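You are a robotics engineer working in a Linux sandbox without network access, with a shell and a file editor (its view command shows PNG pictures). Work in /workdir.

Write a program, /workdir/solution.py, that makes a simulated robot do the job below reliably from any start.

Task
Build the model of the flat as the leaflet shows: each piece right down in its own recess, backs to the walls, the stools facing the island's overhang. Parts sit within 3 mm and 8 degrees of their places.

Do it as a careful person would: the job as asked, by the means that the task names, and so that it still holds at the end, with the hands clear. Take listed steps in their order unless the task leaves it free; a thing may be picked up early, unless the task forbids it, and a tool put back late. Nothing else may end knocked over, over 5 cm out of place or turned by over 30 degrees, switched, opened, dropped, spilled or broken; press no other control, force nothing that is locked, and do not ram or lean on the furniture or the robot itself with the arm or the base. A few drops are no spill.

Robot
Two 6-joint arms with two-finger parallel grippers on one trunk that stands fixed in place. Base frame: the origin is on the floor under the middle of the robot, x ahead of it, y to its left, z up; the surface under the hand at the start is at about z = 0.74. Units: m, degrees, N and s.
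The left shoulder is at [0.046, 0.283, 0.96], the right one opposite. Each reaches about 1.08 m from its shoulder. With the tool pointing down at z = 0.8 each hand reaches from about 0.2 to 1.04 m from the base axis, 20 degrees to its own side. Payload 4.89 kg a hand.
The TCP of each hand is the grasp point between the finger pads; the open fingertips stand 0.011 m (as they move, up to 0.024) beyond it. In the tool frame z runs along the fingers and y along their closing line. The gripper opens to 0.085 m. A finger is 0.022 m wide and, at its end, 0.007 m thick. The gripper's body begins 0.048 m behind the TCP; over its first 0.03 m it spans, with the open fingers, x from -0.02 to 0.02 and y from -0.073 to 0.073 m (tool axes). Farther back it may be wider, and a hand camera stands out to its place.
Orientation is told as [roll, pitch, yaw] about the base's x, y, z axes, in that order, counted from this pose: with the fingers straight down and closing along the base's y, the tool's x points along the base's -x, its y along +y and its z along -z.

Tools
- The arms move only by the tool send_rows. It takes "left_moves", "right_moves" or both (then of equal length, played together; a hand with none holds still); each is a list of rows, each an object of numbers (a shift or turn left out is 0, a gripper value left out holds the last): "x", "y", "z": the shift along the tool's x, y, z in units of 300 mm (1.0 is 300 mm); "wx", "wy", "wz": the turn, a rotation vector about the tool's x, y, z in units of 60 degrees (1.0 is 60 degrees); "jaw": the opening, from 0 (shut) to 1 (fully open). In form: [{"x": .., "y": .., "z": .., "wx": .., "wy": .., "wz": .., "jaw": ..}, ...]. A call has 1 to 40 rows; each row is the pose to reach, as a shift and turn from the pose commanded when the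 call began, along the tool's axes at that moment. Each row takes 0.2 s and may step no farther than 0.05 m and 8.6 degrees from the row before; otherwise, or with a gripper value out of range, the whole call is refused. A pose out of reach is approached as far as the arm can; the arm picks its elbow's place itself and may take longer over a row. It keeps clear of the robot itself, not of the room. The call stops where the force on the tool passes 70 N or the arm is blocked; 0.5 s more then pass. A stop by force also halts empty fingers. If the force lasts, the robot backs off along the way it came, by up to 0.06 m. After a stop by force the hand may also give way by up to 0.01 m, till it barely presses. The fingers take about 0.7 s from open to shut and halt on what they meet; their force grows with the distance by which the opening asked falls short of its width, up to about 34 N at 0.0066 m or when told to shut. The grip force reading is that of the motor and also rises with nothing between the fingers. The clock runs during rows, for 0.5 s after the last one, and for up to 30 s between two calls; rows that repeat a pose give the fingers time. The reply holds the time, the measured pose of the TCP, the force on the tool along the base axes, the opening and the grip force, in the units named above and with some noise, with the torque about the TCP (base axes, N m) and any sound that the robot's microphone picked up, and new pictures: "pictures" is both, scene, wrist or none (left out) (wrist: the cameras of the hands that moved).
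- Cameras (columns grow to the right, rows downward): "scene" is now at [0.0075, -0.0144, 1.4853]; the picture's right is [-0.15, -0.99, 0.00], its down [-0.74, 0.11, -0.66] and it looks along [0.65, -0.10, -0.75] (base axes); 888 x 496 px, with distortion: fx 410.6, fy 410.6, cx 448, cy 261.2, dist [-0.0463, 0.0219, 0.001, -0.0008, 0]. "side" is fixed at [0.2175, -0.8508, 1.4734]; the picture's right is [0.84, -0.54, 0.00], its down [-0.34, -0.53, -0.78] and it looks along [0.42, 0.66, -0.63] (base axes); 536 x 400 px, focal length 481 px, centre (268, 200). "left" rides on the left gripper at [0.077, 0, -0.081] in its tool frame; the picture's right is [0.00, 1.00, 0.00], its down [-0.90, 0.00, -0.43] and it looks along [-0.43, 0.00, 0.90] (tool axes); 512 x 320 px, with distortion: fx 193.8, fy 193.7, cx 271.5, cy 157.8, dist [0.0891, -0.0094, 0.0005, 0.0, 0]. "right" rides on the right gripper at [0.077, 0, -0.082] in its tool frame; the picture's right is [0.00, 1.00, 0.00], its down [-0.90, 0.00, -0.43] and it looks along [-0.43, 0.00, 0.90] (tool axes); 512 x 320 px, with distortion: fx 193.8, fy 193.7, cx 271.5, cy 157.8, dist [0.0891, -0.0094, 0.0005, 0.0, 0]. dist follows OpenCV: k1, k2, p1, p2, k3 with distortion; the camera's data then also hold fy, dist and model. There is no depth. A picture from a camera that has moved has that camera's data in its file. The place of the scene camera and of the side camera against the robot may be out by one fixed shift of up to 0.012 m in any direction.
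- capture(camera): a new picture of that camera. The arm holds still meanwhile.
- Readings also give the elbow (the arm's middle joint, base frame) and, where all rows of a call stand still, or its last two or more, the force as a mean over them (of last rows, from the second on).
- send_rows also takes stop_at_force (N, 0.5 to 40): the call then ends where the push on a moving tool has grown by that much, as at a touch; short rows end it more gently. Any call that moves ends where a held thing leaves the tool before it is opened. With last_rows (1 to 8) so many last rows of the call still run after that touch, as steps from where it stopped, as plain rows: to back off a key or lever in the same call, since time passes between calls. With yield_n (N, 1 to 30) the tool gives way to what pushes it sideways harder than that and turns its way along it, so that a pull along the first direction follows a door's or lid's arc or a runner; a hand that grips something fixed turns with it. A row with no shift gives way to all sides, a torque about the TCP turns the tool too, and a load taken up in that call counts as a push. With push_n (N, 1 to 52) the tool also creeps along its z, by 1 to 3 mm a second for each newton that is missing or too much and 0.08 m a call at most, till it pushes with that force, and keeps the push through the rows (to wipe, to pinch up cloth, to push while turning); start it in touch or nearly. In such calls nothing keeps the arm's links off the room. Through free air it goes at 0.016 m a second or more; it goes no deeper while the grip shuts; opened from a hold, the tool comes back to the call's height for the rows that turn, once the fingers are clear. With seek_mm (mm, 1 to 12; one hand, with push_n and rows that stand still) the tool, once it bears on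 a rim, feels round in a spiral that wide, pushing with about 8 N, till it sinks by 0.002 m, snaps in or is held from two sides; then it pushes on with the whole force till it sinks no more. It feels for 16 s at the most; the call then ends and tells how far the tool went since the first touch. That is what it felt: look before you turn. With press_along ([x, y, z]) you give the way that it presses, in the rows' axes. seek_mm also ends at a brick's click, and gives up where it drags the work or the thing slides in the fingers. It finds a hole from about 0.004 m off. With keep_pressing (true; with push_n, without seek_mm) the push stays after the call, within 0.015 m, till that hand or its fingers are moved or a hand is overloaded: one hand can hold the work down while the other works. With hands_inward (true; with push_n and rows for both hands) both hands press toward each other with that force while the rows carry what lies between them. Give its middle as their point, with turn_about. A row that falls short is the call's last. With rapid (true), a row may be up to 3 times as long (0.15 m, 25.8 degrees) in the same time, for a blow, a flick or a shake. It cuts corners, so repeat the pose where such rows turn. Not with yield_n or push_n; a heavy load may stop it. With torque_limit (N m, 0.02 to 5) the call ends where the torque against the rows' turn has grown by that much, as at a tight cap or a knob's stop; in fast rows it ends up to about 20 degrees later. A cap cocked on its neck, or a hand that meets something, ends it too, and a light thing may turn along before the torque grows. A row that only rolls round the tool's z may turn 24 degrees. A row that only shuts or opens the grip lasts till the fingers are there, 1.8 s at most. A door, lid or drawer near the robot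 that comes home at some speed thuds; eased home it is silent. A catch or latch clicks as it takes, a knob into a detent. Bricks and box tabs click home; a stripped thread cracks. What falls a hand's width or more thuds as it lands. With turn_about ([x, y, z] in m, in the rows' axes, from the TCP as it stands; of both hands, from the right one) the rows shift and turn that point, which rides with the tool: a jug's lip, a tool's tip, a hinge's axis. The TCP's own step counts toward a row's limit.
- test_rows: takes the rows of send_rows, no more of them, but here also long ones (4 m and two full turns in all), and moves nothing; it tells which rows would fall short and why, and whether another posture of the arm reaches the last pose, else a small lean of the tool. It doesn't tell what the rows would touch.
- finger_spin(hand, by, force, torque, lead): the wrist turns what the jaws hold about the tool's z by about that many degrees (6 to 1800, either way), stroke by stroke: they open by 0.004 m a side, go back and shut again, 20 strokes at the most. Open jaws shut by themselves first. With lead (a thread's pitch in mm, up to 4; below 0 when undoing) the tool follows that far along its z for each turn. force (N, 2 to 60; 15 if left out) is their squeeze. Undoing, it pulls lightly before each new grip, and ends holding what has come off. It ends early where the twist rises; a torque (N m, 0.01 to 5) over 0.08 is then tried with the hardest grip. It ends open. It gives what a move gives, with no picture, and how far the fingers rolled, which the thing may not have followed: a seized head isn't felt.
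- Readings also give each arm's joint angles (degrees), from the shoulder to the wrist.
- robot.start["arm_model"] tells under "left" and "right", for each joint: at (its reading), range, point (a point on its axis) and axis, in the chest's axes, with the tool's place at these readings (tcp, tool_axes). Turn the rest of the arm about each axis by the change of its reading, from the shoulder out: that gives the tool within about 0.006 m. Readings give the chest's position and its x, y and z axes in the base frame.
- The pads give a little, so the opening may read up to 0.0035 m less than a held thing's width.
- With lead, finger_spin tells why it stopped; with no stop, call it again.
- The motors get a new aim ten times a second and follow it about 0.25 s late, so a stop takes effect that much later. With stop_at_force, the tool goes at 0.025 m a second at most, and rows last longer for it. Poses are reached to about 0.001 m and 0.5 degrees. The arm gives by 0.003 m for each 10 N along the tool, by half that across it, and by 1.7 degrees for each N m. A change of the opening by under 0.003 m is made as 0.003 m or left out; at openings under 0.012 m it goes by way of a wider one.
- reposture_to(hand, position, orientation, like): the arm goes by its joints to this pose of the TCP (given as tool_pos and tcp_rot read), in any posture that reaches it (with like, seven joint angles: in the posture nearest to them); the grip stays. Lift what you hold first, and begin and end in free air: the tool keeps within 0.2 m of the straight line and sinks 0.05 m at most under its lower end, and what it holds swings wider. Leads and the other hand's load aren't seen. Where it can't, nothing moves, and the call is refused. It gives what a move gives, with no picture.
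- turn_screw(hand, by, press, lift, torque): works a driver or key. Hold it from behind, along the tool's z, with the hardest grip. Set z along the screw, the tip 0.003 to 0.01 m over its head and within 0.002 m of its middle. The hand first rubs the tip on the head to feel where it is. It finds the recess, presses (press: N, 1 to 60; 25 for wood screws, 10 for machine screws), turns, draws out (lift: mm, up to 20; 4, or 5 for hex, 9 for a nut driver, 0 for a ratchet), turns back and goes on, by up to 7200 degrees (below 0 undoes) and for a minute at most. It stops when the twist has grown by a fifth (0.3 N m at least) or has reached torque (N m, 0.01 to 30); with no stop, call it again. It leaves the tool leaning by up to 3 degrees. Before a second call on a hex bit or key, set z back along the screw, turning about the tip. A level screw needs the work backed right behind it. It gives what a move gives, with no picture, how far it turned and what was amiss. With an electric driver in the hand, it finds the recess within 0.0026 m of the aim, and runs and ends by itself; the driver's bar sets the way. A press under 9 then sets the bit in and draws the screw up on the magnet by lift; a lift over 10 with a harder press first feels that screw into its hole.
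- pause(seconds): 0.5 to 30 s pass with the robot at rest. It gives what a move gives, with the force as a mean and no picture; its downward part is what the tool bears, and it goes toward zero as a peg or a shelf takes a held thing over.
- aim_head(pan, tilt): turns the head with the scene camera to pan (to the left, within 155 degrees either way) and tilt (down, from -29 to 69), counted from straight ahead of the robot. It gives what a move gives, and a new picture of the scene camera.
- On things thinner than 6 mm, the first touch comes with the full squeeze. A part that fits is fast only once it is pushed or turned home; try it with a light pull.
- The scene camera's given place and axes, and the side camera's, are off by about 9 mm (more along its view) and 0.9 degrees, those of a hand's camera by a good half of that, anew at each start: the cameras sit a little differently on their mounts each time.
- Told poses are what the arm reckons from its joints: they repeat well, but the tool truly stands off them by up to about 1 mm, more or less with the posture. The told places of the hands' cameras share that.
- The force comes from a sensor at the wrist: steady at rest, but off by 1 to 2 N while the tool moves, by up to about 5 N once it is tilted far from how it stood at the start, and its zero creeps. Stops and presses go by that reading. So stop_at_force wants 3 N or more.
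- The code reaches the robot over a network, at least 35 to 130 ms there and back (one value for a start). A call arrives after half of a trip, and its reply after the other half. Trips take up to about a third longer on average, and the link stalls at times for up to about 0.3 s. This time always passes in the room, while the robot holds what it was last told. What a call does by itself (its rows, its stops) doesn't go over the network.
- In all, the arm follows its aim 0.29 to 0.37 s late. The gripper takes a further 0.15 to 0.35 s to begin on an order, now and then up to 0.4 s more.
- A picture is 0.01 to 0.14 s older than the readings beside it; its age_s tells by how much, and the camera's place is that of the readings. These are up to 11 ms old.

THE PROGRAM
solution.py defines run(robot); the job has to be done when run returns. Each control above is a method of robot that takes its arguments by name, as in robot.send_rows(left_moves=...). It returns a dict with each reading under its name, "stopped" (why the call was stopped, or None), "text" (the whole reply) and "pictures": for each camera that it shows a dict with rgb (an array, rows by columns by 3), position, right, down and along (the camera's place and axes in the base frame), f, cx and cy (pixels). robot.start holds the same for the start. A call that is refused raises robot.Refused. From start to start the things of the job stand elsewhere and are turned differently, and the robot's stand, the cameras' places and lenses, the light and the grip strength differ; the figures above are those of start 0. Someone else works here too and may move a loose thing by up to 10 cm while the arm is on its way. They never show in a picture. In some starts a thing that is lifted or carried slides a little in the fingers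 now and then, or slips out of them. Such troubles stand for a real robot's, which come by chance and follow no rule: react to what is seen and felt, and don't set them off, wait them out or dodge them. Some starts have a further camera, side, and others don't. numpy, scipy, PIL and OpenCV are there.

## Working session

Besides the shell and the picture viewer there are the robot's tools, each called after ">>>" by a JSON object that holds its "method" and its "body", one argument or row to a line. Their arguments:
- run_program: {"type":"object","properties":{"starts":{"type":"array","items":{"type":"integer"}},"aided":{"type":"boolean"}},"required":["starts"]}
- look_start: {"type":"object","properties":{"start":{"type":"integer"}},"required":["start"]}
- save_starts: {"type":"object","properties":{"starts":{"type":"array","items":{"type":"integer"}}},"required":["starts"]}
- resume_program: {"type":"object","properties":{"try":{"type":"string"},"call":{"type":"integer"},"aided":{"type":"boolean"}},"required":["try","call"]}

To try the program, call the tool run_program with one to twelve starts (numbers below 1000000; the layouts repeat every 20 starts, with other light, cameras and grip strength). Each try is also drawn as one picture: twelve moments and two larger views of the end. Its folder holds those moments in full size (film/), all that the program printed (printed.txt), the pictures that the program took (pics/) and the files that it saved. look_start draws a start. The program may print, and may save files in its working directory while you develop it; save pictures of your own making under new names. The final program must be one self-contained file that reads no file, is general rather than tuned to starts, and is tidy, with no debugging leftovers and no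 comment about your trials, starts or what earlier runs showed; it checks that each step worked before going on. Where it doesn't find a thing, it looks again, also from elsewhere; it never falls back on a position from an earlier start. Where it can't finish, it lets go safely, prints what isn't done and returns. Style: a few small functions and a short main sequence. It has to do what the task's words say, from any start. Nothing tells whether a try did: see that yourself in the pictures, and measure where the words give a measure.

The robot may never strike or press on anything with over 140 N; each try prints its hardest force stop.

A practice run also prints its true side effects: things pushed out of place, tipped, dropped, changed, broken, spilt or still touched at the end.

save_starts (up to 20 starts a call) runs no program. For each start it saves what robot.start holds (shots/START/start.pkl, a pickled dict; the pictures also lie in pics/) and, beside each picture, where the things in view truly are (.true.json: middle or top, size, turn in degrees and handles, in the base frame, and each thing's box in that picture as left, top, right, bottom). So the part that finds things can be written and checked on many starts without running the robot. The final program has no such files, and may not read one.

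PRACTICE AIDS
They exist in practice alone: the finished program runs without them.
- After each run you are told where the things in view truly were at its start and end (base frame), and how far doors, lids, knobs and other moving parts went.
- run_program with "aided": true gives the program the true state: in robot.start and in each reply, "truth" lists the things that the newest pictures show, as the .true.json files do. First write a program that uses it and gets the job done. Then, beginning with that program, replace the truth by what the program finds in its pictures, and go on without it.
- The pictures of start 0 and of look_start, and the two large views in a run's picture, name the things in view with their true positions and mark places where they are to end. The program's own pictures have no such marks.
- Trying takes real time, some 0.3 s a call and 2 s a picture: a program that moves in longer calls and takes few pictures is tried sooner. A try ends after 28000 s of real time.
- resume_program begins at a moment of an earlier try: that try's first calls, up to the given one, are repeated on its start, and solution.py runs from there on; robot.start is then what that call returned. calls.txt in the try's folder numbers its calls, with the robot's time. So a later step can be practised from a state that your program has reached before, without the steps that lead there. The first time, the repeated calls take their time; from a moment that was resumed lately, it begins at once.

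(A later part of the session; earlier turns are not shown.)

```bash
cd /workdir; ls runs/015_start4; grep -v "^ *pic" runs/015_start4/notes.txt | cut -c1-170 | head -330
```

```text
calls.txt
events.pkl
film
film.png
log.pkl
notes.txt
pics
printed.txt
solution.py
   7.8 base [ 678.2 -258.3  762.     0.     0.   -88.6] 13056.425843099354 0.8670255970391746
  28.9 mount left [-2.8  0.4 -1.9  0.2  0.1  0.6] [ 679.9 -244.4  762.7    0.     0.   -89.5] 0.79
  28.9 align left [-76.9   0.1  81.4 154.5  -0.   90. ] [0.8 0.2 0.5]
  50.1 mount right [ 1.1 -3.2  1.   0.1 -0.3  0.2] [ 679.1 -245.   762.9    0.     0.   -89.4] 0.96
  50.1 align right [-76.9   0.   81.6 154.5  -0.   90. ] [-0.1 -1.1 -0.2]
  98.3    base [ 678.8 -245.   -89.3] 0.89
  98.3    found rack [659. 138. -78.] 47266 0.78
  98.3    found rack [ 701. -636.  -90.] 44298 0.78
  98.3    found fridge unit [ 502. -601.  -35.] 8922 0.86
  98.3    found hob unit [ 463. -364. -176.] 6100 0.72
  98.3    found island [ 478. -276.  -79.] 3274 0.76
  98.3    found large table [ 524. -130. -167.] 2665 0.85
  98.3    found sofa [487. 223. -82.] 2558 0.73
  98.3    found tv unit [470.  44. -85.] 1305 0.75
  98.3    found small table [ 419.  -54. -160.] 749 0.81
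  98.3    found stool [ 469. -155. -115.] 705 0.68
  98.3    found stool [ 490. -200.  154.] 617 0.59
 119.2       best 1.21(0.92,0.73) 1.04(0.79,0.68)
 119.2       best 1.25(0.92,0.73) 1.20(0.93,0.74) 1.20(0.93,0.75)
 119.2 locate fridge unit [ 502.2 -601.   740.1    0.    -0.   -34.7] m0.92 a0.73 g0.90
 119.2    truth [ 0.2 -1.   0.1] yaw -1 tilt 0 0
 119.2    seat [352.9 193.1  14.8]
 119.2 grip fridge unit right [  0.    0.  -64.4   0.    0.    0. ] 38.0
 125.7 track [ 0.4  0.5  0.2 -0.   0.   0.2] m0.99 a0.83
 131.8 shut 24.1
 131.8 gripped [ -0.2   0.9 -64.3  -0.    0.    0.2] [-0.2  0.9  0.1] 0.84
 139.1    unmoved 0.9 0.82 [-0.2  0.1  0.8  0.   0.7  0.3]
 139.1 held [ 0.  0.  0.  0.  0. -0.] 0.9
 139.1    base [ 679.2 -245.1  -89.4] 0.91
 141.8    unmoved 0.92 0.92 [ 0.1  0.1 -0.1 -0.  -0.1  0.2]
 141.8 held [ 0.  0.  0.  0.  0. -0.] 0.92
 141.8    base [ 679.1 -245.1  -89.4] 0.92
 145.3    touch -3.5
 151.3       stop stopped in row 7 (right hand): the force on the tool changed by as much as was asked; the commanded pose now lies on the row's line, as far along as the
 151.3    down -8.6
 163.5    base [ 679.  -245.   -89.4] 0.94
 163.5       best 1.18(0.94,0.67) 1.01(0.85,0.59)
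 163.5       best 1.19(0.94,0.67) 1.22(0.93,0.88) 1.21(0.93,0.87)
 163.5 locate fridge unit [ 614.5 -372.7  756.2    0.3   -0.    90.6] m0.93 a0.88 g0.87
 163.5    truth [ 0.6 -0.7  2.2] yaw 0 tilt 0 0
 163.5    seat [1.  0.1 1.4]
 171.7       best 1.10(0.85,0.73) 0.94(0.74,0.65)
 171.7       best 1.15(0.85,0.73) 1.12(0.84,0.86) 1.12(0.84,0.85)
 171.7 locate hob unit [ 462.3 -363.4  740.1    0.     0.  -177.3] m0.85 a0.73 g0.79
 171.7    truth [ 0.3 -0.3  0.7] yaw 0 tilt 0 0
 171.7    seat [233.4  73.2  14.8]
 171.7 grip hob unit right [  -0.    -0.   -44.4    0.     0.  -180. ] 38.0
 179.0 track [-0.7 -0.1  0.2  0.  -0.  -0.1] m0.89 a0.87
 184.9 shut 24.1
 184.9 gripped [  -1.4    0.8  -44.5    0.     0.  -180. ] [-0.2  0.8  0.1] 0.89
 193.8    unmoved 0.9 0.89 [ 0.   0.  -0.2 -0.  -0.1 -0. ]
 193.8 held [ 0.  0.  0. -0.  0. -0.] 0.9
 193.8    base [ 679.5 -244.9  -89.4] 0.98
 198.5    unmoved 0.97 0.97 [ 0.  -0.  -0.   0.   0.1  0. ]
 198.5 held [ 0.  0.  0. -0.  0. -0.] 0.97
 198.5    base [ 679.3 -244.7  -89.4] 0.98
 202.0    touch -2.5
 207.8       stop stopped in row 7 (right hand): the force on the tool changed by as much as was asked; the commanded pose now lies on the row's line, as far along as the
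 207.8    down -8.1
 218.1    base [ 678.9 -245.   -89.4] 0.92
 218.1       best 1.00(0.86,0.96) 0.85(0.77,0.84)
 218.1       best 1.06(0.86,0.96) 0.99(0.86,0.97) 0.98(0.86,0.97)
 218.1 locate hob unit [ 695.2 -432.2  754.     0.     0.  -179.4] m0.86 a0.96 g0.60
 218.1    truth [ 0.2 -0.   0.7] yaw 0 tilt 0 0
 218.1    seat [0.7 0.3 0.9]
 225.9       best 1.24(0.93,0.85) 1.11(0.84,0.81)
 225.9       best 1.28(0.93,0.85) 1.24(0.92,0.92) 1.23(0.93,0.88)
 225.9 locate island [ 477.6 -275.4  740.    -0.     0.   -79.4] m0.93 a0.85 g0.89
 225.9    truth [ 0.6 -0.4  0.5] yaw 0 tilt 0 0
 225.9    seat [290.9 121.1  14.9]
 225.9 grip island right [  0.    0.  -43.3   0.    0.    0. ] 50.0
 233.4 track [ 1.1  0.5  0.2  0.  -0.  -0.1] m0.94 a0.90
 240.0 shut 35.7
 240.0 gripped [ -0.1   0.7 -42.6  -0.   -0.    0.1] [0.2 0.7 0. ] 0.65
 246.9    unmoved 0.86 0.87 [-0.  -0.   0.   0.   0.1 -0.1]
 246.9 held [ 0.  0. -0.  0.  0.  0.] 0.86
 246.9    base [ 679.2 -244.9  -89.4] 0.97
 249.5    unmoved 0.87 0.87 [-0.  -0.   0.   0.   0.1 -0. ]
 249.5 held [ 0.  0. -0.  0.  0.  0.] 0.87
 249.5    base [ 679.3 -244.7  -89.4] 0.96
 253.2    touch -3.8
 259.1       stop stopped in row 7 (right hand): the force on the tool changed by as much as was asked; the commanded pose now lies on the row's line, as far along as the
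 259.1    down -8.3
 269.2    base [ 679.  -245.1  -89.4] 0.99
 269.2       best 1.09(0.95,0.93) 0.94(0.83,0.82)
 269.2       best 1.13(0.95,0.93) 1.09(0.94,0.92) 1.09(0.94,0.94)
 269.2 locate island [ 720.7 -342.3  754.    -0.    -0.     0.4] m0.95 a0.93 g0.75
 269.2    truth [ 0.7 -0.3  0.5] yaw -1 tilt 0 0
 269.2    seat [0.4 0.5 0.9]
 276.9       best 1.06(0.88,0.64) 0.94(0.80,0.50) 0.93(0.83,0.50) 0.99(0.87,0.58)
 276.9       best 1.16(0.88,0.64) 1.09(0.88,0.66) 1.09(0.87,0.67)
 276.9 locate stool [ 490.6 -200.2  740.    -0.     0.   141.8] m0.88 a0.64 g0.85
 276.9    truth [ 1.6 -0.2  0. ] yaw -2 tilt 0 0
 276.9    seat [271.6 130.4  14.9]
 276.9 grip stool right [ -0.    0.  -44.6   0.    0.   90. ] 32.0
 282.4 track [ 0.8 -0.3  0.  -0.   0.  -0. ] m0.79 a0.75
 288.5 shut 18.0
 288.5 gripped [ -0.6   0.4 -45.   -0.    0.   89.9] [-0.2  0.4 -0. ] 0.72
 295.8    unmoved 0.67 0.66 [-0.   0.  -0.1 -0.   0.1  0. ]
 295.8 held [ 0.  0.  0.  0.  0. -0.] 0.67
 295.8    base [ 679.2 -245.7  -89.4] 0.97
 298.8    unmoved 0.71 0.74 [-0.  -0.  -0.1 -0.   0.1  0. ]
 298.8 held [ 0.  0.  0.  0.  0. -0.] 0.71
 298.8    base [ 679.5 -245.7  -89.5] 0.88
 302.4    touch -2.7
 308.2       stop stopped in row 7 (right hand): the force on the tool changed by as much as was asked; the commanded pose now lies on the row's line, as far along as the
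 308.2    down -8.9
 318.9    base [ 679.2 -245.   -89.4] 0.93
 318.9       best 0.61(0.92,0.58) 0.56(0.93,0.50) 0.60(0.91,0.59) 0.58(0.93,0.55)
 318.9       best 0.59(0.92,0.58) 0.46(0.92,0.48) 0.60(0.91,0.68)
 318.9 locate stool [ 742.6 -305.1  759.8    0.3    1.     0.9] m0.91 a0.68 g0.34
 318.9    truth [ 2.  -0.2  5.8] yaw 1 tilt 1 0
 318.9    seat [0.9 1.3 5.1]
 318.9 grip stool right [ -0.    0.  -44.6   0.    0.   90. ] 32.0
 325.8 track [-0.5  1.7 -0.  -0.  -0.  -0.1] m0.88 a0.58
 332.2 shut 18.3
 332.2 gripped [  0.6   0.3 -44.7  -0.    0.   90. ] [-0.   0.3 -0. ] 0.5
 335.4    unmoved 0.78 0.8 [ 0.   0.  -0.2  0.  -3.1  0. ]
 335.4 held [ 0.  0.  0.  0.  0. -0.] 0.78
 335.4    base [ 679.4 -245.7  -89.4] 0.98
 338.4    unmoved 0.73 0.74 [ 0.   0.1 -0.4  0.   0.1  0. ]
 338.4 held [ 0.  0.  0.  0.  0. -0.] 0.73
 338.4    base [ 679.4 -245.5  -89.5] 0.97
 341.1       stop stopped in row 9 (right hand): the force on the tool changed by as much as was asked; the commanded pose now lies on the row's line, as far along as the
 341.1    touch 2.3
 346.5       stop stopped in row 6 (right hand): the force on the tool changed by as much as was asked; the commanded pose now lies on the row's line, as far along as the
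 346.5    down -6.2
 357.2    base [ 678.9 -245.2  -89.4] 0.97
 357.2       best 0.64(0.93,0.63) 0.57(0.93,0.51) 0.57(0.89,0.54) 0.59(0.92,0.62)
 357.2       best 0.63(0.93,0.63) 0.58(0.92,0.58) 0.57(0.91,0.59)
 357.2 locate stool [ 741.  -307.4  754.     0.    -0.    -0.4] m0.93 a0.63 g0.40
 357.2    truth [-0.  -1.4  0. ] yaw 0 tilt 0 0
 357.2    seat [0.7 1.1 0.9]
 365.1       best 1.10(0.87,0.70) 0.94(0.81,0.57) 0.97(0.86,0.54) 1.01(0.87,0.62)
 365.1       best 1.19(0.87,0.70) 1.11(0.88,0.71) 1.06(0.88,0.65)
 365.1 locate stool [ 467.7 -154.5  740.     0.     0.  -114.3] m0.87 a0.70 g0.85
 365.1    truth [0.7 0.5 0. ] yaw 0 tilt 0 0
 365.1    seat [249.3 175.8  14.9]
 365.1 grip stool right [  0.   -0.  -44.6   0.    0.  -90. ] 32.0
 372.8 track [ 0.3 -0.6 -0.   0.   0.   0. ] m0.69 a0.70
 378.8 shut 18.0
 378.8 gripped [  0.7   0.5 -44.3  -0.   -0.  -90.1] [-0.   0.5  0. ] 0.58
 385.4    unmoved 0.48 0.57 [ 0.   0.  -0.4  0.  -5.2 -0. ]
 385.4 held [-0.  0.  0.  0.  0.  0.] 0.48
 385.4    base [ 678.6 -245.4  -89.4] 0.9
 389.2    unmoved 0.47 0.42 [ 0.  -0.  -0.1 -0.  -0.1  0. ]
 389.2 held [-0.  0.  0.  0.  0.  0.] 0.47
 389.2    base [ 678.5 -244.9  -89.4] 0.94
 392.8    touch -3.2
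 398.7       stop stopped in row 7 (right hand): the force on the tool changed by as much as was asked; the commanded pose now lies on the row's line, as far along as the
 398.7    down -9.0
 410.6    base [ 678.3 -244.6  -89.5] 0.93
 410.6       best 0.55(0.92,0.59) 0.49(0.91,0.50) 0.53(0.92,0.57) 0.51(0.92,0.50)
 410.6       best 0.55(0.92,0.59) 0.45(0.91,0.51) 0.49(0.92,0.64)
 410.6       best 0.53(0.91,0.58) 0.42(0.91,0.52)
 410.6       best 0.53(0.87,0.36) 0.48(0.88,0.38)
 410.6       best 0.46(0.46,0.14) 0.48(0.46,0.19)
 410.6       best 0.44(0.43,0.10) 0.41(0.42,0.14)
 410.6       best 0.51(0.45,0.10) 0.44(0.44,0.15)
 410.6       best 0.20(0.15,0.13) 0.28(0.31,0.04)
 410.6       best 0.39(0.37,0.07) 0.35(0.34,0.15)
 410.6       best 0.60(0.88,0.55) 0.49(0.84,0.57)
 410.6       best 0.31(0.45,0.02) 0.36(0.34,0.20)
 410.6       best 0.40(0.44,0.05) 0.38(0.41,0.08)
 410.6       best 0.45(0.91,0.58) 0.32(0.87,0.36) 0.20(0.46,0.19) 0.12(0.43,0.10) 0.14(0.45,0.10) 0.10(0.31,0.04) 0.13(0.37,0.07) 0.43(0.88,0.55) 0.20(0.34,0.20) 0.13(0.4
 410.6       best 0.55(0.92,0.59) 0.45(0.91,0.58)
 410.6 locate stool [ 695.9 -304.7  754.    -0.     0.     2.2] m0.92 a0.59 g0.31
 410.6    truth [-0.1  1.3  0. ] yaw 1 tilt 0 0
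 410.6    seat [1.2 2.  1. ]
 420.8       best 1.14(0.85,0.69) 1.02(0.86,0.55)
 420.8       best 1.20(0.85,0.69) 1.11(0.88,0.69) 1.11(0.88,0.68)
 420.8 locate sofa [485.4 222.  740.    0.    0.  -81.7] m0.85 a0.69 g0.85
 420.8    truth [ 0.4  0.  -0. ] yaw 0 tilt 0 0
 420.8    seat [472.2 164.9  15. ]
 420.8 grip sofa right [  -0.    -0.   -35.7    0.     0.  -180. ] 46.0
 427.7 track [-0.1 -0.7  0.1  0.   0.  -0.4] m0.86 a0.63
 433.8 shut 31.9
 433.8 gripped [   0.1    0.5  -36.     0.    -0.  -180. ] [0.3 0.5 0. ] 0.58
 443.7    unmoved 0.29 0.86 [-0.1 -0.  -3.3 -0.   0.2  0.1]
 443.7 held [-0.1 -0.  -3.3 -0.   0.2  0.1] 0.86
 443.7    base [ 679.1 -245.4  -89.4] 0.98
 446.6    unmoved 0.29 0.88 [-0.2 -0.  -3.3 -0.   0.2  0.1]
 446.6 held [-0.1 -0.  -3.3 -0.   0.2  0.1] 0.88
 446.6    base [ 679.  -245.3  -89.4] 0.98
 450.0    touch -3.9
 455.9       stop stopped in row 7 (right hand): the force on the tool changed by as much as was asked; the commanded pose now lies on the row's line, as far along as the
 455.9    down -9.2
 466.5    base [ 678.5 -244.9  -89.4] 0.96
 466.5       best 1.14(0.92,0.62) 1.06(0.90,0.54)
 466.5       best 1.17(0.92,0.62) 1.16(0.89,0.78) 1.15(0.89,0.77)
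 466.5 locate sofa [ 616.  -148.9  754.1   -0.    -0.    90.2] m0.92 a0.62 g0.88
 466.5    truth [ 1.  -0.9  0.1] yaw -1 tilt 0 0
 466.5    seat [0.7 0.8 0.9]
 474.1       best 1.07(0.89,0.57) 1.01(0.85,0.57)
 474.1       best 1.13(0.89,0.57) 1.10(0.93,0.72) 1.10(0.93,0.72)
 474.1       best 1.13(0.89,0.58) 1.10(0.93,0.73)
 474.1       best 1.13(0.89,0.57) 1.14(0.95,0.95)
 474.1       best 0.73(0.61,0.49) 0.67(0.63,0.47)
 474.1       best 0.31(0.27,0.09) 0.88(0.92,0.17)
 474.1       best 0.67(0.53,0.25) 0.62(0.58,0.25)
 474.1       best 0.36(0.27,0.16) 0.94(0.96,0.15)
 474.1       best 0.74(0.61,0.50) 0.65(0.63,0.45)
 474.1       best 1.10(0.89,0.57) 1.07(0.87,0.69)
 474.1       best 0.62(0.63,0.16) 0.75(0.66,0.31)
 474.1       best 0.62(0.49,0.37) 0.96(0.80,0.62)
 474.1       best 0.83(0.89,0.58) 0.93(0.95,0.95) 0.65(0.61,0.49) 0.45(0.92,0.17) 0.40(0.53,0.25) 0.51(0.96,0.15) 0.66(0.61,0.50) 0.82(0.89,0.57) 0.47(0.66,0.31) 0.66(0.8
 474.1       best 1.15(0.89,0.57) 1.14(0.95,0.95)
 474.1 locate tv unit [469.2  44.  740.    0.    0.  -84. ] m0.89 a0.57 g0.83
 474.1    truth [ 1.2 -0.   0.5] yaw 0 tilt 0 0
 474.1    seat [231.8 279.8  15. ]
 474.1 grip tv unit right [  -0.    -0.   -36.7    0.     0.  -180. ] 30.0
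 480.8 track [ 0.  -1.3  0.1  0.   0.   0.1] m0.93 a0.93
 487.1 shut 15.9
 487.1 gripped [  0.5   0.6 -36.6   0.   -0.  179.7] [0.5 0.6 0. ] 0.76
 494.1    unmoved 0.9 0.9 [-0.  -0.  -0.1  0.  -0.1  0.1]
 494.1 held [0. 0. 0. 0. 0. 0.] 0.9
 494.1    base [ 677.8 -244.6  -89.4] 0.95
 496.8    unmoved 0.92 0.91 [-0.  -0.  -0.2  0.  -0.1  0.1]
 496.8 held [0. 0. 0. 0. 0. 0.] 0.92
 496.8    base [ 677.9 -244.6  -89.4] 0.93
 500.4    touch -3.2
 506.3       stop stopped in row 7 (right hand): the force on the tool changed by as much as was asked; the commanded pose now lies on the row's line, as far along as the
 506.3    down -9.1
 517.2    base [ 678.6 -244.5  -89.4] 0.97
 517.2       best 1.05(0.96,0.68) 0.96(0.91,0.61)
 517.2       best 1.07(0.96,0.68) 1.01(0.96,0.71) 0.97(0.95,0.69)
 517.2 locate tv unit [ 748.6 -184.2  754.     0.     0.   -88.7] m0.96 a0.68 g0.77
 517.2    truth [ 0.6 -0.2  0.5] yaw 0 tilt 0 0
 517.2    seat [0.5 1.1 1. ]
 525.6       best 1.17(0.87,0.80) 1.15(0.87,0.80) 1.15(0.87,0.81) 1.16(0.88,0.81)
 525.6       best 1.22(0.87,0.80) 1.18(0.88,0.89) 1.18(0.88,0.87)
 525.6 locate small table [ 419.2  -54.1  740.     0.     0.  -162.8] m0.87 a0.80 g0.85
 525.6    truth [ 1.2 -0.1  0.5] yaw 90 tilt 0 0
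 525.6    seat [ 74.6 245.1  14.9]
 525.6 grip small table right [  -0.    -0.   -37.5    0.     0.  -180. ] 36.0
 531.4 track [-0.5 -0.3  0.  -0.   0.  -0.1] m0.89 a0.74
 537.4 shut 21.5
 537.4 gripped [ -0.3   0.4 -37.5   0.    0.  180. ] [0.  0.4 0. ] 0.74
 543.2    unmoved 0.23 0.72 [ 0.   0.1  0.9  0.   0.5 -0. ]
 543.2 held [ 0.1  0.1  0.9  0.   0.5 -0. ] 0.72
 543.2    base [ 677.7 -244.6  -89.6] 0.95
 546.2    unmoved 0.24 0.52 [ 0.1  0.   0.7  0.  -2.4 -0. ]
 546.2 held [-0.4  0.   0.7  0.  -2.4 -0. ] 0.52
 546.2    base [ 677.6 -244.5  -89.6] 0.93
 549.6    touch -2.4
 554.4       stop stopped in row 3 (right hand): the force on the tool changed by as much as was asked; the commanded pose now lies on the row's line, as far along as the
 554.4    down -2.0
 557.8    unmoved 0.17 0.7 [ 0.   0.   1.1 -0.   1.  -0. ]
 557.8 held [ 0.2  0.   1.1 -0.   1.  -0. ] 0.7
 557.8    base [ 677.9 -244.5  -89.5] 0.93
 560.4    unmoved 0.17 0.59 [ 0.1  0.   0.9  0.  -2.4 -0. ]
 560.4 held [-0.5  0.   0.9  0.  -2.4 -0. ] 0.59
 560.4    base [ 677.7 -244.8  -89.6] 0.87
 562.9       stop stopped in row 8 (right hand): the force on the tool changed by as much as was asked; the commanded pose now lies on the row's line, as far along as the
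 562.9    touch 3.0
 566.6       stop stopped in row 14 (right hand): the force on the tool changed by as much as was asked; the commanded pose now lies on the row's line, as far along as th
 566.6    jam 1.2
 568.1 TROUBLE small table: it does not go into its recess
 576.8       stop stopped in row 4 (right hand): the force on the tool changed by as much as was asked; the commanded pose now lies on the row's line, as far along as the
 576.8    set down [472.4  15.5 746.7   0.    0.1 -73.8]
 588.0       best 0.86(0.77,0.53) 0.91(0.80,0.60) 0.87(0.78,0.56) 0.90(0.82,0.51)
 588.0       best 1.00(0.80,0.60) 1.12(0.89,0.86) 0.97(0.82,0.69)
 588.0 locate small table [472.3  11.3 743.7  -0.4   2.   -3.1] m0.89 a0.86 g0.86
 588.0    truth [-0.2 -0.6  3.2] yaw -172 tilt 2 0
 588.0    seat [136.1 188.4  11.8]
 588.0 grip small table right [  -0.    -0.   -37.5    0.     0.  -180. ] 36.0
 597.7 track [ 0.4 -0.6 -0.  -0.  -0.  -0.2] m0.87 a0.47
 602.9 shut 21.5
 602.9 gripped [  0.2  -0.1 -37.7  -0.   -0.  180. ] [-0.1 -0.1 -0. ] 0.33
 609.8    unmoved 0.7 0.74 [ 0.  -0.  -0.2 -0.   0.1 -0. ]
 609.8 held [0. 0. 0. 0. 0. 0.] 0.7
 609.8    base [ 677.6 -244.7  -89.6] 0.93
 612.4    unmoved 0.72 0.7 [ 0.   0.  -0.2  0.   0.  -0. ]
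 612.4 held [0. 0. 0. 0. 0. 0.] 0.72
 612.4    base [ 677.9 -244.6  -89.5] 0.94
 615.5       stop stopped in row 11 (right hand): the force on the tool changed by as much as was asked; the commanded pose now lies on the row's line, as far along as th
 615.5    touch 0.2
 618.9       stop stopped in row 14 (right hand): the force on the tool changed by as much as was asked; the commanded pose now lies on the row's line, as far along as th
 618.9    jam -0.0
 622.3    unmoved 0.54 0.77 [-0.  -0.  -0.2 -0.  -3.5  0. ]
 622.3 held [-0.7 -0.  -0.2 -0.  -3.5  0. ] 0.77
 622.3    base [ 677.9 -244.5  -89.6] 0.93
 624.9    unmoved 0.53 0.61 [-0.  -0.  -0.3  0.  -4.2 -0. ]
 624.9 held [0. 0. 0. 0. 0. 0.] 0.53
 624.9    base [ 677.8 -244.5  -89.5] 0.94
 628.1       stop stopped in row 12 (right hand): the force on the tool changed by as much as was asked; the commanded pose now lies on the row's line, as far along as th
 628.1    touch -0.0
 631.3       stop stopped in row 13 (right hand): the force on the tool changed by as much as was asked; the commanded pose now lies on the row's line, as far along as th
 631.3    jam -0.4
 632.9 TROUBLE small table: it does not go into its recess
 641.8       stop stopped in row 6 (right hand): the force on the tool changed by as much as was asked; the commanded pose now lies on the row's line, as far along as the
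 641.8    set down [ 469.1 -260.4  743.9    0.2   -0.3 -131.3]
 653.5       best 1.15(0.89,0.70) 1.10(0.88,0.66) 1.09(0.87,0.65) 1.12(0.88,0.69)
 653.5       best 1.18(0.89,0.70) 1.17(0.89,0.83) 1.14(0.88,0.77)
 653.5 locate small table [ 470.9 -257.9  740.     0.    -0.  -138.3] m0.89 a0.70 g0.87
 653.5    truth [ 0.9  0.1 -0.5] yaw 1 tilt 0 0
 653.5    seat [143.7 201.   15. ]
 653.5 grip small table right [  -0.    -0.   -37.5    0.     0.  -180. ] 36.0
 659.8 track [-0.4 -0.1  0.   0.   0.  -0. ] m0.89 a0.73
 665.9 shut 21.5
 665.9 gripped [  0.4   0.5 -37.8   0.    0.  180. ] [0.3 0.5 0. ] 0.79
 671.7    unmoved 0.7 0.77 [ 0.   0.1 -0.3  0.   0.4 -0. ]
 671.7 held [ 0.  0.  0. -0.  0.  0.] 0.7
 671.7    base [ 677.7 -244.7  -89.5] 0.94
 674.5    unmoved 0.65 0.73 [ 0.   0.2 -0.3 -0.   0.4 -0. ]
 674.5 held [ 0.  0.  0. -0.  0.  0.] 0.65
 674.5    base [ 677.8 -244.5  -89.5] 0.92
 678.1    touch -3.6
 683.9       stop stopped in row 7 (right hand): the force on the tool changed by as much as was asked; the commanded pose now lies on the row's line, as far along as the
 683.9    down -8.8
 694.5    base [ 678.2 -244.5  -89.4] 0.96
 694.5       best 1.11(0.96,0.88) 1.09(0.96,0.87) 1.09(0.96,0.87) 1.09(0.96,0.87)
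 694.5       best 0.97(0.96,0.88) 0.97(0.91,0.86) 0.96(0.91,0.84)
 694.5 locate small table [ 661.5 -122.9  754.    -0.     0.   -81.9] m0.96 a0.88 g0.76
 694.5    truth [0.5 0.1 0.5] yaw 7 tilt 0 0
 694.5    seat [1.8 2.  1.1]
 701.9    base [ 678.6 -244.6  -89.5] 0.93
 701.9       best 1.18(0.90,0.74) 1.16(0.90,0.75) 1.17(0.90,0.76) 1.17(0.90,0.76)
 701.9       best 1.22(0.90,0.74) 1.19(0.90,0.82) 1.19(0.90,0.81)
 701.9 locate large table [ 523.7 -130.4  740.    -0.    -0.  -168.7] m0.90 a0.74 g0.88
 701.9    truth [ 0.7 -0.4  0.5] yaw -2 tilt 0 0
 701.9    seat [ 46.6 142.9  15. ]
 701.9 grip large table right [  -0.    -0.   -35.9    0.     0.  -180. ] 44.0
 708.3 track [-0.3 -0.3  0.1  0.   0.   0.2] m0.92 a0.80
 714.9 shut 29.6
 714.9 gripped [   0.2    0.5  -36.3    0.     0.  -179.9] [0.1 0.5 0. ] 0.7
 721.4    unmoved 0.76 0.71 [-0.   0.   0.   0.  -1.7 -0. ]
 721.4 held [-0.  0.  0.  0.  0.  0.] 0.76
 721.4    base [ 678.  -244.2  -89.5] 0.96
 725.1    unmoved 0.85 0.85 [ 0.   0.  -0.2  0.  -0.2 -0. ]
```

```bash
cd /workdir; cat > dev/nt <<'E'
#!/bin/bash
# notes of a run between two times, compact
awk -v a=${2:-0} -v b=${3:-99999} '/^ *pic/{p=$2; next} ($1+0>=a && $1+0<=b && $2!="best"){gsub(/the force on the tool changed by as much as was asked.*as far along as[^[]*/,"force "); gsub(/ +/," "); print "p" p, substr($0,1,150)}' /workdir/runs/$1/notes.txt
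E
chmod +x dev/nt; dev/nt 015_start4 730
```

```text
p114  734.4 stop stopped in row 7 (right hand): force [-0.7, 1.8, -0.2]
p114  734.4 down -8.3
p116  744.4 base [ 678.5 -244.5 -89.4] 0.93
p116  744.4 locate large table [ 664. -172.8 754. -0. 0. -88.4] m0.98 a0.80 g0.88
p116  744.4 truth [0. 0.2 0.5] yaw 1 tilt 0 0
p116  744.4 seat [0.5 0.6 1.1]
p118  760.7 locate panelled wall [732.1 151.5 752. 0. -0. -77.5] m0.91 a0.59 g0.78
p118  760.7 truth [ 2.1 -0.5 0. ] yaw -1 tilt 0 0
p118  760.7 seat [287.3 48.8 3.2]
p118  760.7 grip panelled wall left [ 51. 0. -84.7 0. 0. 0. ] 22.0
p119  766.1 track [ 0. 0.4 -0. 0. -0. -0.2] m0.93 a0.77
p119  771.8 shut 8.1
p120  771.8 gripped [ 50.8 0.1 -85.4 -0.1 -0. -0.1] [ 0.2 0.1 -0. ] 1.05
p121  780.9 held [ 0.1 0. -0.5 -0. 0.6 -0.2] 1.24
p121  780.9 base [ 680.1 -243.3 -89.6] 0.77
p122  784.7 held [ 0.1 0. -0.5 0. 0.5 -0.1] 1.17
p122  784.7 base [ 679.7 -243.7 -89.8] 0.85
p122  788.7 stop stopped in row 13 (left hand): force [0.8, -0.1, 1.9]
p122  788.7 touch -2.5
p122  794.6 down -9.2
p123  798.1 held [ 0.1 0. -0.5 0. 0.6 -0.1] 1.15
p123  798.1 base [ 680.7 -243.4 -89.5] 0.81
p124  801.9 held [ 0.1 0. -0.5 -0. 0.5 -0.1] 1.17
p124  801.9 base [ 680.2 -243.4 -89.7] 0.83
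p124  806.1 stop stopped in row 13 (left hand): force [0.7, 0.1, 1.3]
p124  806.1 touch -2.3
p124  811.9 down -8.9
p124  813.5 TROUBLE panelled wall: it does not go into its recess
p124  824.0 stop stopped in row 38 (left hand): the held thing left the tool; the commanded pose is now the measured one [-0.2, 0.2, 0.9]
p126  837.4 locate panelled wall [426. -6.4 746.1 -89.6 -0.2 -86.5] m0.99 a0.99 g0.94
p126  837.4 truth [0. 0. 2.5] yaw 0 tilt 90 90
p126  837.4 seat [127.3 348.7 13.4]
p128  845.2 locate panelled wall [426.3 -6.5 744. -90. -0. -86.4] m1.00 a0.99 g0.95
p128  845.2 truth [ 0.3 -0. 0.1] yaw 0 tilt 90 90
p128  845.2 seat [324.9 348.5 15. ]
p128  845.2 turn panelled wall right 2.54 hand [466.2 -3.1 756.8 0. -35.3 -86.4] to [463.6 -31.7 839.9 0. 54.7 -11.2] 80.1
p128  859.5 shut 80.0
p128  870.3 stop stopped in row 9 (right hand): force [-2.4, 1.6, 1.6]
p128  870.3 set down [ 444. -68.6 840.1 101.2 89.7 -179.6]
p130  881.4 locate panelled wall [770.3 334.4 766. 90. 0. 179.5] m0.83 a0.67 g0.77
p130  881.4 truth [491.6 385.4 729. ] yaw -165 tilt 90 94
p130  881.4 seat [564.1 109.7 14.9]
p132  896.3 locate panelled wall [1063.7 222.4 766.7 46.1 6.5 -82. ] m0.86 a0.45 g0.80
p132  896.3 truth [756.5 226.3 757.3] yaw -66 tilt 46 94
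p132  896.3 seat [354.7 314.1 25.5]
p132  901.4 TROUBLE panelled wall: no hand gets near enough to see it
p132  901.4 TROUBLE panelled wall: no hand gets near enough to see it
p132  901.4 TROUBLE panelled wall: no hand gets near enough to see it
p132  901.4 TROUBLE panelled wall: no hand gets near enough to see it
p132  901.4 TROUBLE panelled wall: no hand gets near enough to see it
p132  901.4 TROUBLE panelled wall: no hand gets near enough to see it
p132  901.4 TROUBLE panelled wall: no hand gets near enough to see it
p132  901.4 TROUBLE panelled wall: no hand gets near enough to see it
p132  901.4 TROUBLE panelled wall: no hand gets near enough to see it
p132  901.4 TROUBLE panelled wall: no hand gets near enough to see it
p132  901.4 TROUBLE panelled wall: no hand gets near enough to see it
p132  901.4 TROUBLE panelled wall: no hand gets near enough to see it
p134  910.6 locate marble wall [ 650.8 -637. 752. 0. -0. 90.4] m0.77 a0.83 g0.51
p134  910.6 truth [ 0.8 -1. 0. ] yaw -180 tilt 0 0
p134  910.6 seat [231.5 117.3 3. ]
p134  910.6 grip marble wall right [ 0. 0. -84.7 0. 0. 0. ] 22.0
p135  917.0 track [ 0.8 0.4 0. -0. -0. -0.3] m0.86 a0.96
p135  922.3 shut 8.1
p136  922.3 gripped [ -0.9 -0.1 -84.3 0.1 -0. -0.1] [-0.1 -0.1 0. ] 1.35
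p137  931.0 held [ 0.1 -0.1 -0.8 0.1 0.5 -0.1] 1.3
p137  931.0 base [ 679.4 -245.2 -89.5] 0.93
p138  934.8 held [ 0.1 -0.1 -0.2 0.1 0.3 -0.1] 1.12
p138  934.8 base [ 679.8 -245. -89.6] 0.96
p138  938.6 touch -3.9
p138  944.5 stop stopped in row 7 (right hand): force [-0.7, -2.8, 0.6]
p138  944.5 down -9.0
p140  954.3 base [ 679.4 -244.6 -89.6] 0.93
p140  954.3 locate marble wall [ 766.5 -405.4 754. 0. -0. 90.9] m0.92 a0.86 g0.50
p140  954.3 truth [ 0.5 -0.4 0. ] yaw 180 tilt 0 0
p140  954.3 seat [0.5 0.4 1.1]
p142  966.2 locate blue wall [583.1 118. 752. 0. 0. -78. ] m0.61 a0.84 g0.57
p142  966.2 truth [-0.9 -1. 0.1] yaw -1 tilt 0 0
p142  966.2 seat [439.7 186.6 3.1]
p142  966.2 grip blue wall right [ 0. 0. -84.7 0. 0. 0. ] 22.0
p143  970.6 track [ 1.5 -0.8 0. -0.2 0. 0.8] m0.67 a0.69
p143  976.5 shut 8.1
p144  976.5 gripped [ -0.3 0. -85.6 0. 0. -0.2] [-0.6 0. 0. ] 0.88
p145  992.8 held [-0.1 -0.2 0.2 0.1 -0.3 -0.2] 1.09
p145  992.8 base [ 679.3 -244.9 -89.5] 0.98
p146  998.2 held [-0.1 -0.1 0.2 0.1 -0.3 -0.2] 1.11
p146  998.2 base [ 679.6 -245.1 -89.5] 0.97
p146 1002.2 stop stopped in row 13 (right hand): force [-0.4, 0.6, 0.6]
p146 1002.2 touch -2.3
p146 1008.1 stop stopped in row 7 (right hand): force [-2.1, -3.5, 0.4]
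p146 1008.1 down -8.9
p148 1017.9 base [ 679.2 -244.8 -89.5] 0.99
p148 1017.9 locate blue wall [ 767.5 -318.4 754. 0. -0. 91. ] m0.70 a0.68 g0.62
p148 1017.9 truth [ 2.5 -0.4 0.1] yaw 0 tilt 0 0
p148 1017.9 seat [0.7 1.9 1.1]
p150 1028.3 locate window wall [ 700.7 -636.7 752. 0. 0. -89.6] m0.72 a0.84 g0.43
p150 1028.3 truth [ 0.7 -0.7 0.1] yaw 0 tilt 0 0
p150 1028.3 seat [100.8 269.1 3. ]
p150 1028.3 grip window wall right [ 31. -0. -84.7 0. 0. -180. ] 22.0
p151 1034.7 track [-0.9 -0.7 -0. -0.1 0. -0.2] m0.90 a0.97
p151 1040.5 shut 8.1
p152 1040.5 gripped [ 30.3 0.5 -84.8 0.1 0. -179.4] [-0.4 0.5 0. ] 1.07
p153 1050.0 held [ 0.6 0. 0.2 0. 2.9 -0.1] 0.98
p153 1050.0 base [ 678.9 -244.7 -89.6] 0.83
p154 1055.3 held [ 0.6 0.3 -0. -0. 3. -0.4] 0.99
p154 1055.3 base [ 679.3 -244.9 -89.8] 0.69
p154 1059.0 stop stopped in row 13 (right hand): force [-0.6, -0.6, 0.9]
p154 1059.0 touch -0.7
p154 1064.8 stop stopped in row 7 (right hand): force [2.7, 0.5, 0.0]
p154 1064.8 down -7.8
p156 1076.0 base [ 679.1 -245. -89.5] 0.91
p156 1076.0 locate window wall [ 679.7 -450.4 754. -0. -0. 0.5] m0.92 a0.80 g0.47
p156 1076.0 truth [-0.3 -0.4 0.1] yaw 1 tilt 0 0
p156 1076.0 seat [1.2 0.6 1.1]
p158 1087.6 locate balcony wall [681.9 140.6 752. -0. 0. -77.4] m0.71 a0.78 g0.54
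p158 1087.6 truth [-0.1 -0.4 0.1] yaw 0 tilt 0 0
p158 1087.6 seat [ 72.6 260. 3.1]
p158 1087.6 grip balcony wall right [ 31. 0. -84.7 0. 0. 0. ] 22.0
p159 1094.7 track [ 0.6 -0. -0. -0.6 0. -0. ] m0.85 a0.96
p159 1099.7 shut 7.5
p160 1099.7 gripped [ 30.9 0.4 -85. -0.1 -0. -0.1] [ 0.2 0.4 -0. ] 1.3
p161 1108.6 held [ 0.1 0.2 -0.5 -0. 0.5 0. ] 1.25
p161 1108.6 base [ 678.3 -244.4 -89.6] 0.76
p162 1111.2 held [ 0.1 0.2 -0.2 -0.1 0.4 0. ] 1.25
p162 1111.2 base [ 678.7 -244.4 -89.6] 0.8
p162 1115.0 stop stopped in row 13 (right hand): force [0.7, 0.5, 0.1]
p162 1115.0 touch -2.4
p162 1121.0 stop stopped in row 7 (right hand): force [1.3, 0.3, 1.6]
p162 1121.0 down -9.3
p164 1133.2 base [ 678.7 -243.9 -89.5] 0.97
p164 1133.2 locate balcony wall [676.7 -38.9 754. -0. -0. 0.5] m0.89 a0.81 g0.59
p164 1133.2 truth [ 0.7 -0.9 0.1] yaw -179 tilt 0 0
p164 1133.2 seat [0.4 1. 1. ]
p166 1143.9 locate brown wall [ 750.7 -637. 752.1 0. -0. -89.8] m0.77 a0.73 g0.18
p166 1143.9 seat [263.6 155.1 3. ]
p166 1143.9 grip brown wall right [ 32. -0. -90.2 0. 0. -180. ] 22.0
p167 1150.2 track [-0.2 -1. 0. -0.3 0. -0.1] m0.79 a0.94
p167 1155.2 shut 8.1
p168 1155.2 gripped [ 32.2 0.4 -90.3 0.1 0. -179.5] [0.5 0.4 0. ] 1.0
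p169 1168.3 held [ 0.2 0.2 -0.8 -0. 0.9 -0.2] 1.09
p169 1168.3 base [ 679.1 -244.8 -89.6] 0.96
p170 1173.7 held [ 0.2 -0.1 -0.8 0. 0.9 0. ] 0.98
p170 1173.7 base [ 679.2 -245.5 -89.6] 0.88
p170 1177.7 stop stopped in row 13 (right hand): force [0.3, 0.0, 0.0]
p170 1177.7 touch -2.8
p170 1183.5 down -9.8
p171 1187.4 held [ 0.2 0.2 -0.8 -0. 0.9 -0.2] 1.12
p171 1187.4 base [ 679.1 -245. -89.6] 0.96
p172 1192.8 held [ 0.2 -0.1 -0.8 0. 0.9 -0. ] 1.05
p172 1192.8 base [ 679.3 -245.4 -89.6] 0.94
p172 1196.7 stop stopped in row 13 (right hand): force [0.1, -0.2, 0.0]
p172 1196.7 touch -2.7
p172 1203.0 stop stopped in row 7 (right hand): force [0.4, -0.5, 0.4]
p172 1203.0 down -9.6
p174 1215.3 base [ 678.9 -244.7 -89.6] 0.84
p174 1215.3 locate brown wall [ 592.5 -376.9 758. 0.6 0.7 90.4] m0.76 a0.82 g0.31
p174 1215.3 seat [1.6 1.5 4.1]
p174 1215.3 grip brown wall right [ 32. -0. -90.2 0. 0. -180. ] 22.0
p175 1226.1 track [ 0.5 -1.6 0. -0. 0. -0.3] m0.76 a0.55
p175 1231.9 shut 8.1
p176 1231.9 gripped [ 31.7 0.6 -90.3 0.1 0. -179.9] [-0.6 0.6 -0. ] 0.89
p177 1235.9 held [ 0.1 0.1 -0.5 -0. 0.5 -0.2] 1.14
p177 1235.9 base [ 679.4 -244.6 -89.7] 0.96
p178 1241.3 held [ 0.1 0.1 -0.5 0. 0.5 -0.2] 1.09
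p178 1241.3 base [ 679.1 -245.3 -89.6] 0.94
p178 1244.5 stop stopped in row 10 (right hand): force [0.3, -0.1, 0.4]
p178 1244.5 touch 1.2
p178 1250.1 stop stopped in row 7 (right hand): force [0.1, 0.4, 1.4]
p178 1250.1 down -7.5
p180 1263.0 base [ 678.9 -244.8 -89.6] 0.88
p180 1263.0 locate brown wall [ 580.4 -375. 759.5 -9.5 -0.7 -89.4] m0.77 a0.80 g0.32
p180 1263.0 seat [ 0.4 13.8 6.2]
p180 1263.0 turn brown wall right 5.13 hand [ 595.6 -386. 849.4 9.5 1.4 90.8] to [ 468.7 -337. 831. 0. 0.7 83.8] 8.0
p180 1273.5 shut 8.7
p180 1282.8 stop stopped in row 5 (right hand): force [0.3, 0.4, 0.1]
p180 1282.8 set down [ 470.4 -325. 745.4 0.1 -0.4 -96.2]
p182 1292.9 locate brown wall [ 474.9 -325.7 740. 0. -0. -96.2] m0.76 a0.80 g0.72
p182 1292.9 seat [ 51.5 127.8 15. ]
p182 1292.9 grip brown wall right [ 32. -0. -90.2 0. 0. -180. ] 22.0
p183 1298.8 track [ 0.1 -0.2 -0. 0.1 -0. 0.1] m0.78 a0.92
p183 1304.6 shut 8.1
p184 1304.6 gripped [ 32.4 0.5 -90.9 0.1 0. -180. ] [ 0.3 0.5 -0. ] 0.79
p185 1316.1 held [ 0.1 0.1 -1. -0. 0.4 -0.1] 1.05
p185 1316.1 base [ 678.9 -245. -89.7] 0.96
p186 1321.3 held [ 0.1 0.1 -1. 0. 0.4 -0.1] 1.07
p186 1321.3 base [ 679.5 -245.2 -89.6] 0.94
p186 1325.2 touch -2.7
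p186 1331.0 down -9.5
p187 1335.0 held [ 0.1 0.1 -0.8 0. 0.4 -0.2] 1.1
p187 1335.0 base [ 679.1 -245.1 -89.7] 0.96
p188 1340.5 held [ 0.1 0.1 -1. 0.1 0.4 -0.2] 1.03
p188 1340.5 base [ 679.2 -245.1 -89.5] 0.92
p188 1344.4 touch -2.9
p188 1350.4 stop stopped in row 7 (right hand): force [0.7, -0.2, 0.9]
p188 1350.4 down -9.4
p190 1363.1 base [ 679. -244.8 -89.6] 0.86
p190 1363.1 locate brown wall [ 591.6 -375.2 757. 0.9 -0.6 90.3] m0.75 a0.75 g0.31
p190 1363.1 seat [0.3 2.6 2.8]
p192 1374.5 locate cream wall [633. 129.2 752. -0. 0. -77.4] m0.83 a0.85 g0.38
p192 1374.5 truth [-0. -0.8 0.1] yaw 0 tilt 0 0
p192 1374.5 seat [256.3 61.6 3.1]
p192 1374.5 grip cream wall right [ 41. 0. -84.7 0. 0. 0. ] 22.0
p193 1380.2 track [ 1.1 -0.4 0. -0.6 0. -0.1] m0.78 a0.97
p193 1385.3 shut 8.1
p194 1385.3 gripped [ 41.9 0.6 -84.3 -0.1 -0. 0.2] [0. 0.6 0. ] 1.18
p195 1394.9 held [ 0. 0. 0. -0.1 0.1 -0.1] 1.26
p195 1394.9 base [ 678.5 -244.3 -89.7] 0.97
p196 1400.4 held [ 0. 0. 0. -0.1 0.1 -0.1] 1.17
p196 1400.4 base [ 678.3 -244.3 -89.7] 0.97
p196 1404.7 stop stopped in row 13 (right hand): force [0.8, -0.3, 0.7]
p196 1404.7 touch -2.6
p196 1410.5 down -9.3
p197 1414.5 held [ 0.1 0.1 -0.2 -0.1 0.2 -0. ] 1.21
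p197 1414.5 base [ 678.6 -244.1 -89.7] 0.98
p198 1419.9 held [ 0. 0.1 0. -0.1 0.1 -0.1] 1.22
p198 1419.9 base [ 678.8 -244.2 -89.7] 0.93
p198 1424.1 stop stopped in row 13 (right hand): force [0.4, 0.0, 0.9]
p198 1424.1 touch -2.7
p198 1429.9 down -9.3
p198 1431.6 TROUBLE cream wall: it does not go into its recess
p198 1443.6 stop stopped in row 9 (right hand): force [0.6, 0.7, 0.4]
p198 1443.6 set down [456.6 -16.2 740.1 -0.2 -0.2 84.4]
p200 1457.0 locate cream wall [457.2 -17.1 740. 0. -0. 84.4] m0.77 a0.95 g0.71
p200 1457.0 truth [ 0.2 -0.1 0.1] yaw -180 tilt 0 0
p200 1457.0 seat [108.1 143.6 15.1]
p200 1457.0 grip cream wall right [ 41. 0. -84.7 0. 0. 0. ] 22.0
p201 1462.7 track [ 0.2 0.1 -0. -0.4 -0. -0.1] m0.74 a0.97
p201 1468.6 shut 8.1
p202 1468.6 gripped [ 40.7 0.5 -85.5 -0. -0. -0.1] [0.5 0.5 0. ] 1.17
p203 1476.2 held [ 0.1 -0. -1. -0.1 0.6 0.1] 1.31
p203 1476.2 base [ 678.5 -244.3 -89.7] 0.98
p204 1481.6 held [ 0.1 0. -0.7 -0.1 0.6 0.1] 1.17
p204 1481.6 base [ 678.2 -244.5 -89.7] 0.97
p204 1485.7 stop stopped in row 13 (right hand): force [0.3, 0.4, 0.4]
p204 1485.7 touch -3.3
p204 1491.6 stop stopped in row 7 (right hand): force [0.3, 1.8, 0.7]
p204 1491.6 down -9.8
p206 1503.0 base [ 678.4 -244.5 -89.6] 0.89
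p206 1503.0 locate cream wall [ 591.2 -125. 754. -0. 0. 90.2] m0.84 a0.61 g0.40
p206 1503.0 truth [ 0.2 -1. 0.1] yaw -180 tilt 0 0
p206 1503.0 seat [0.9 0.6 1.1]
```

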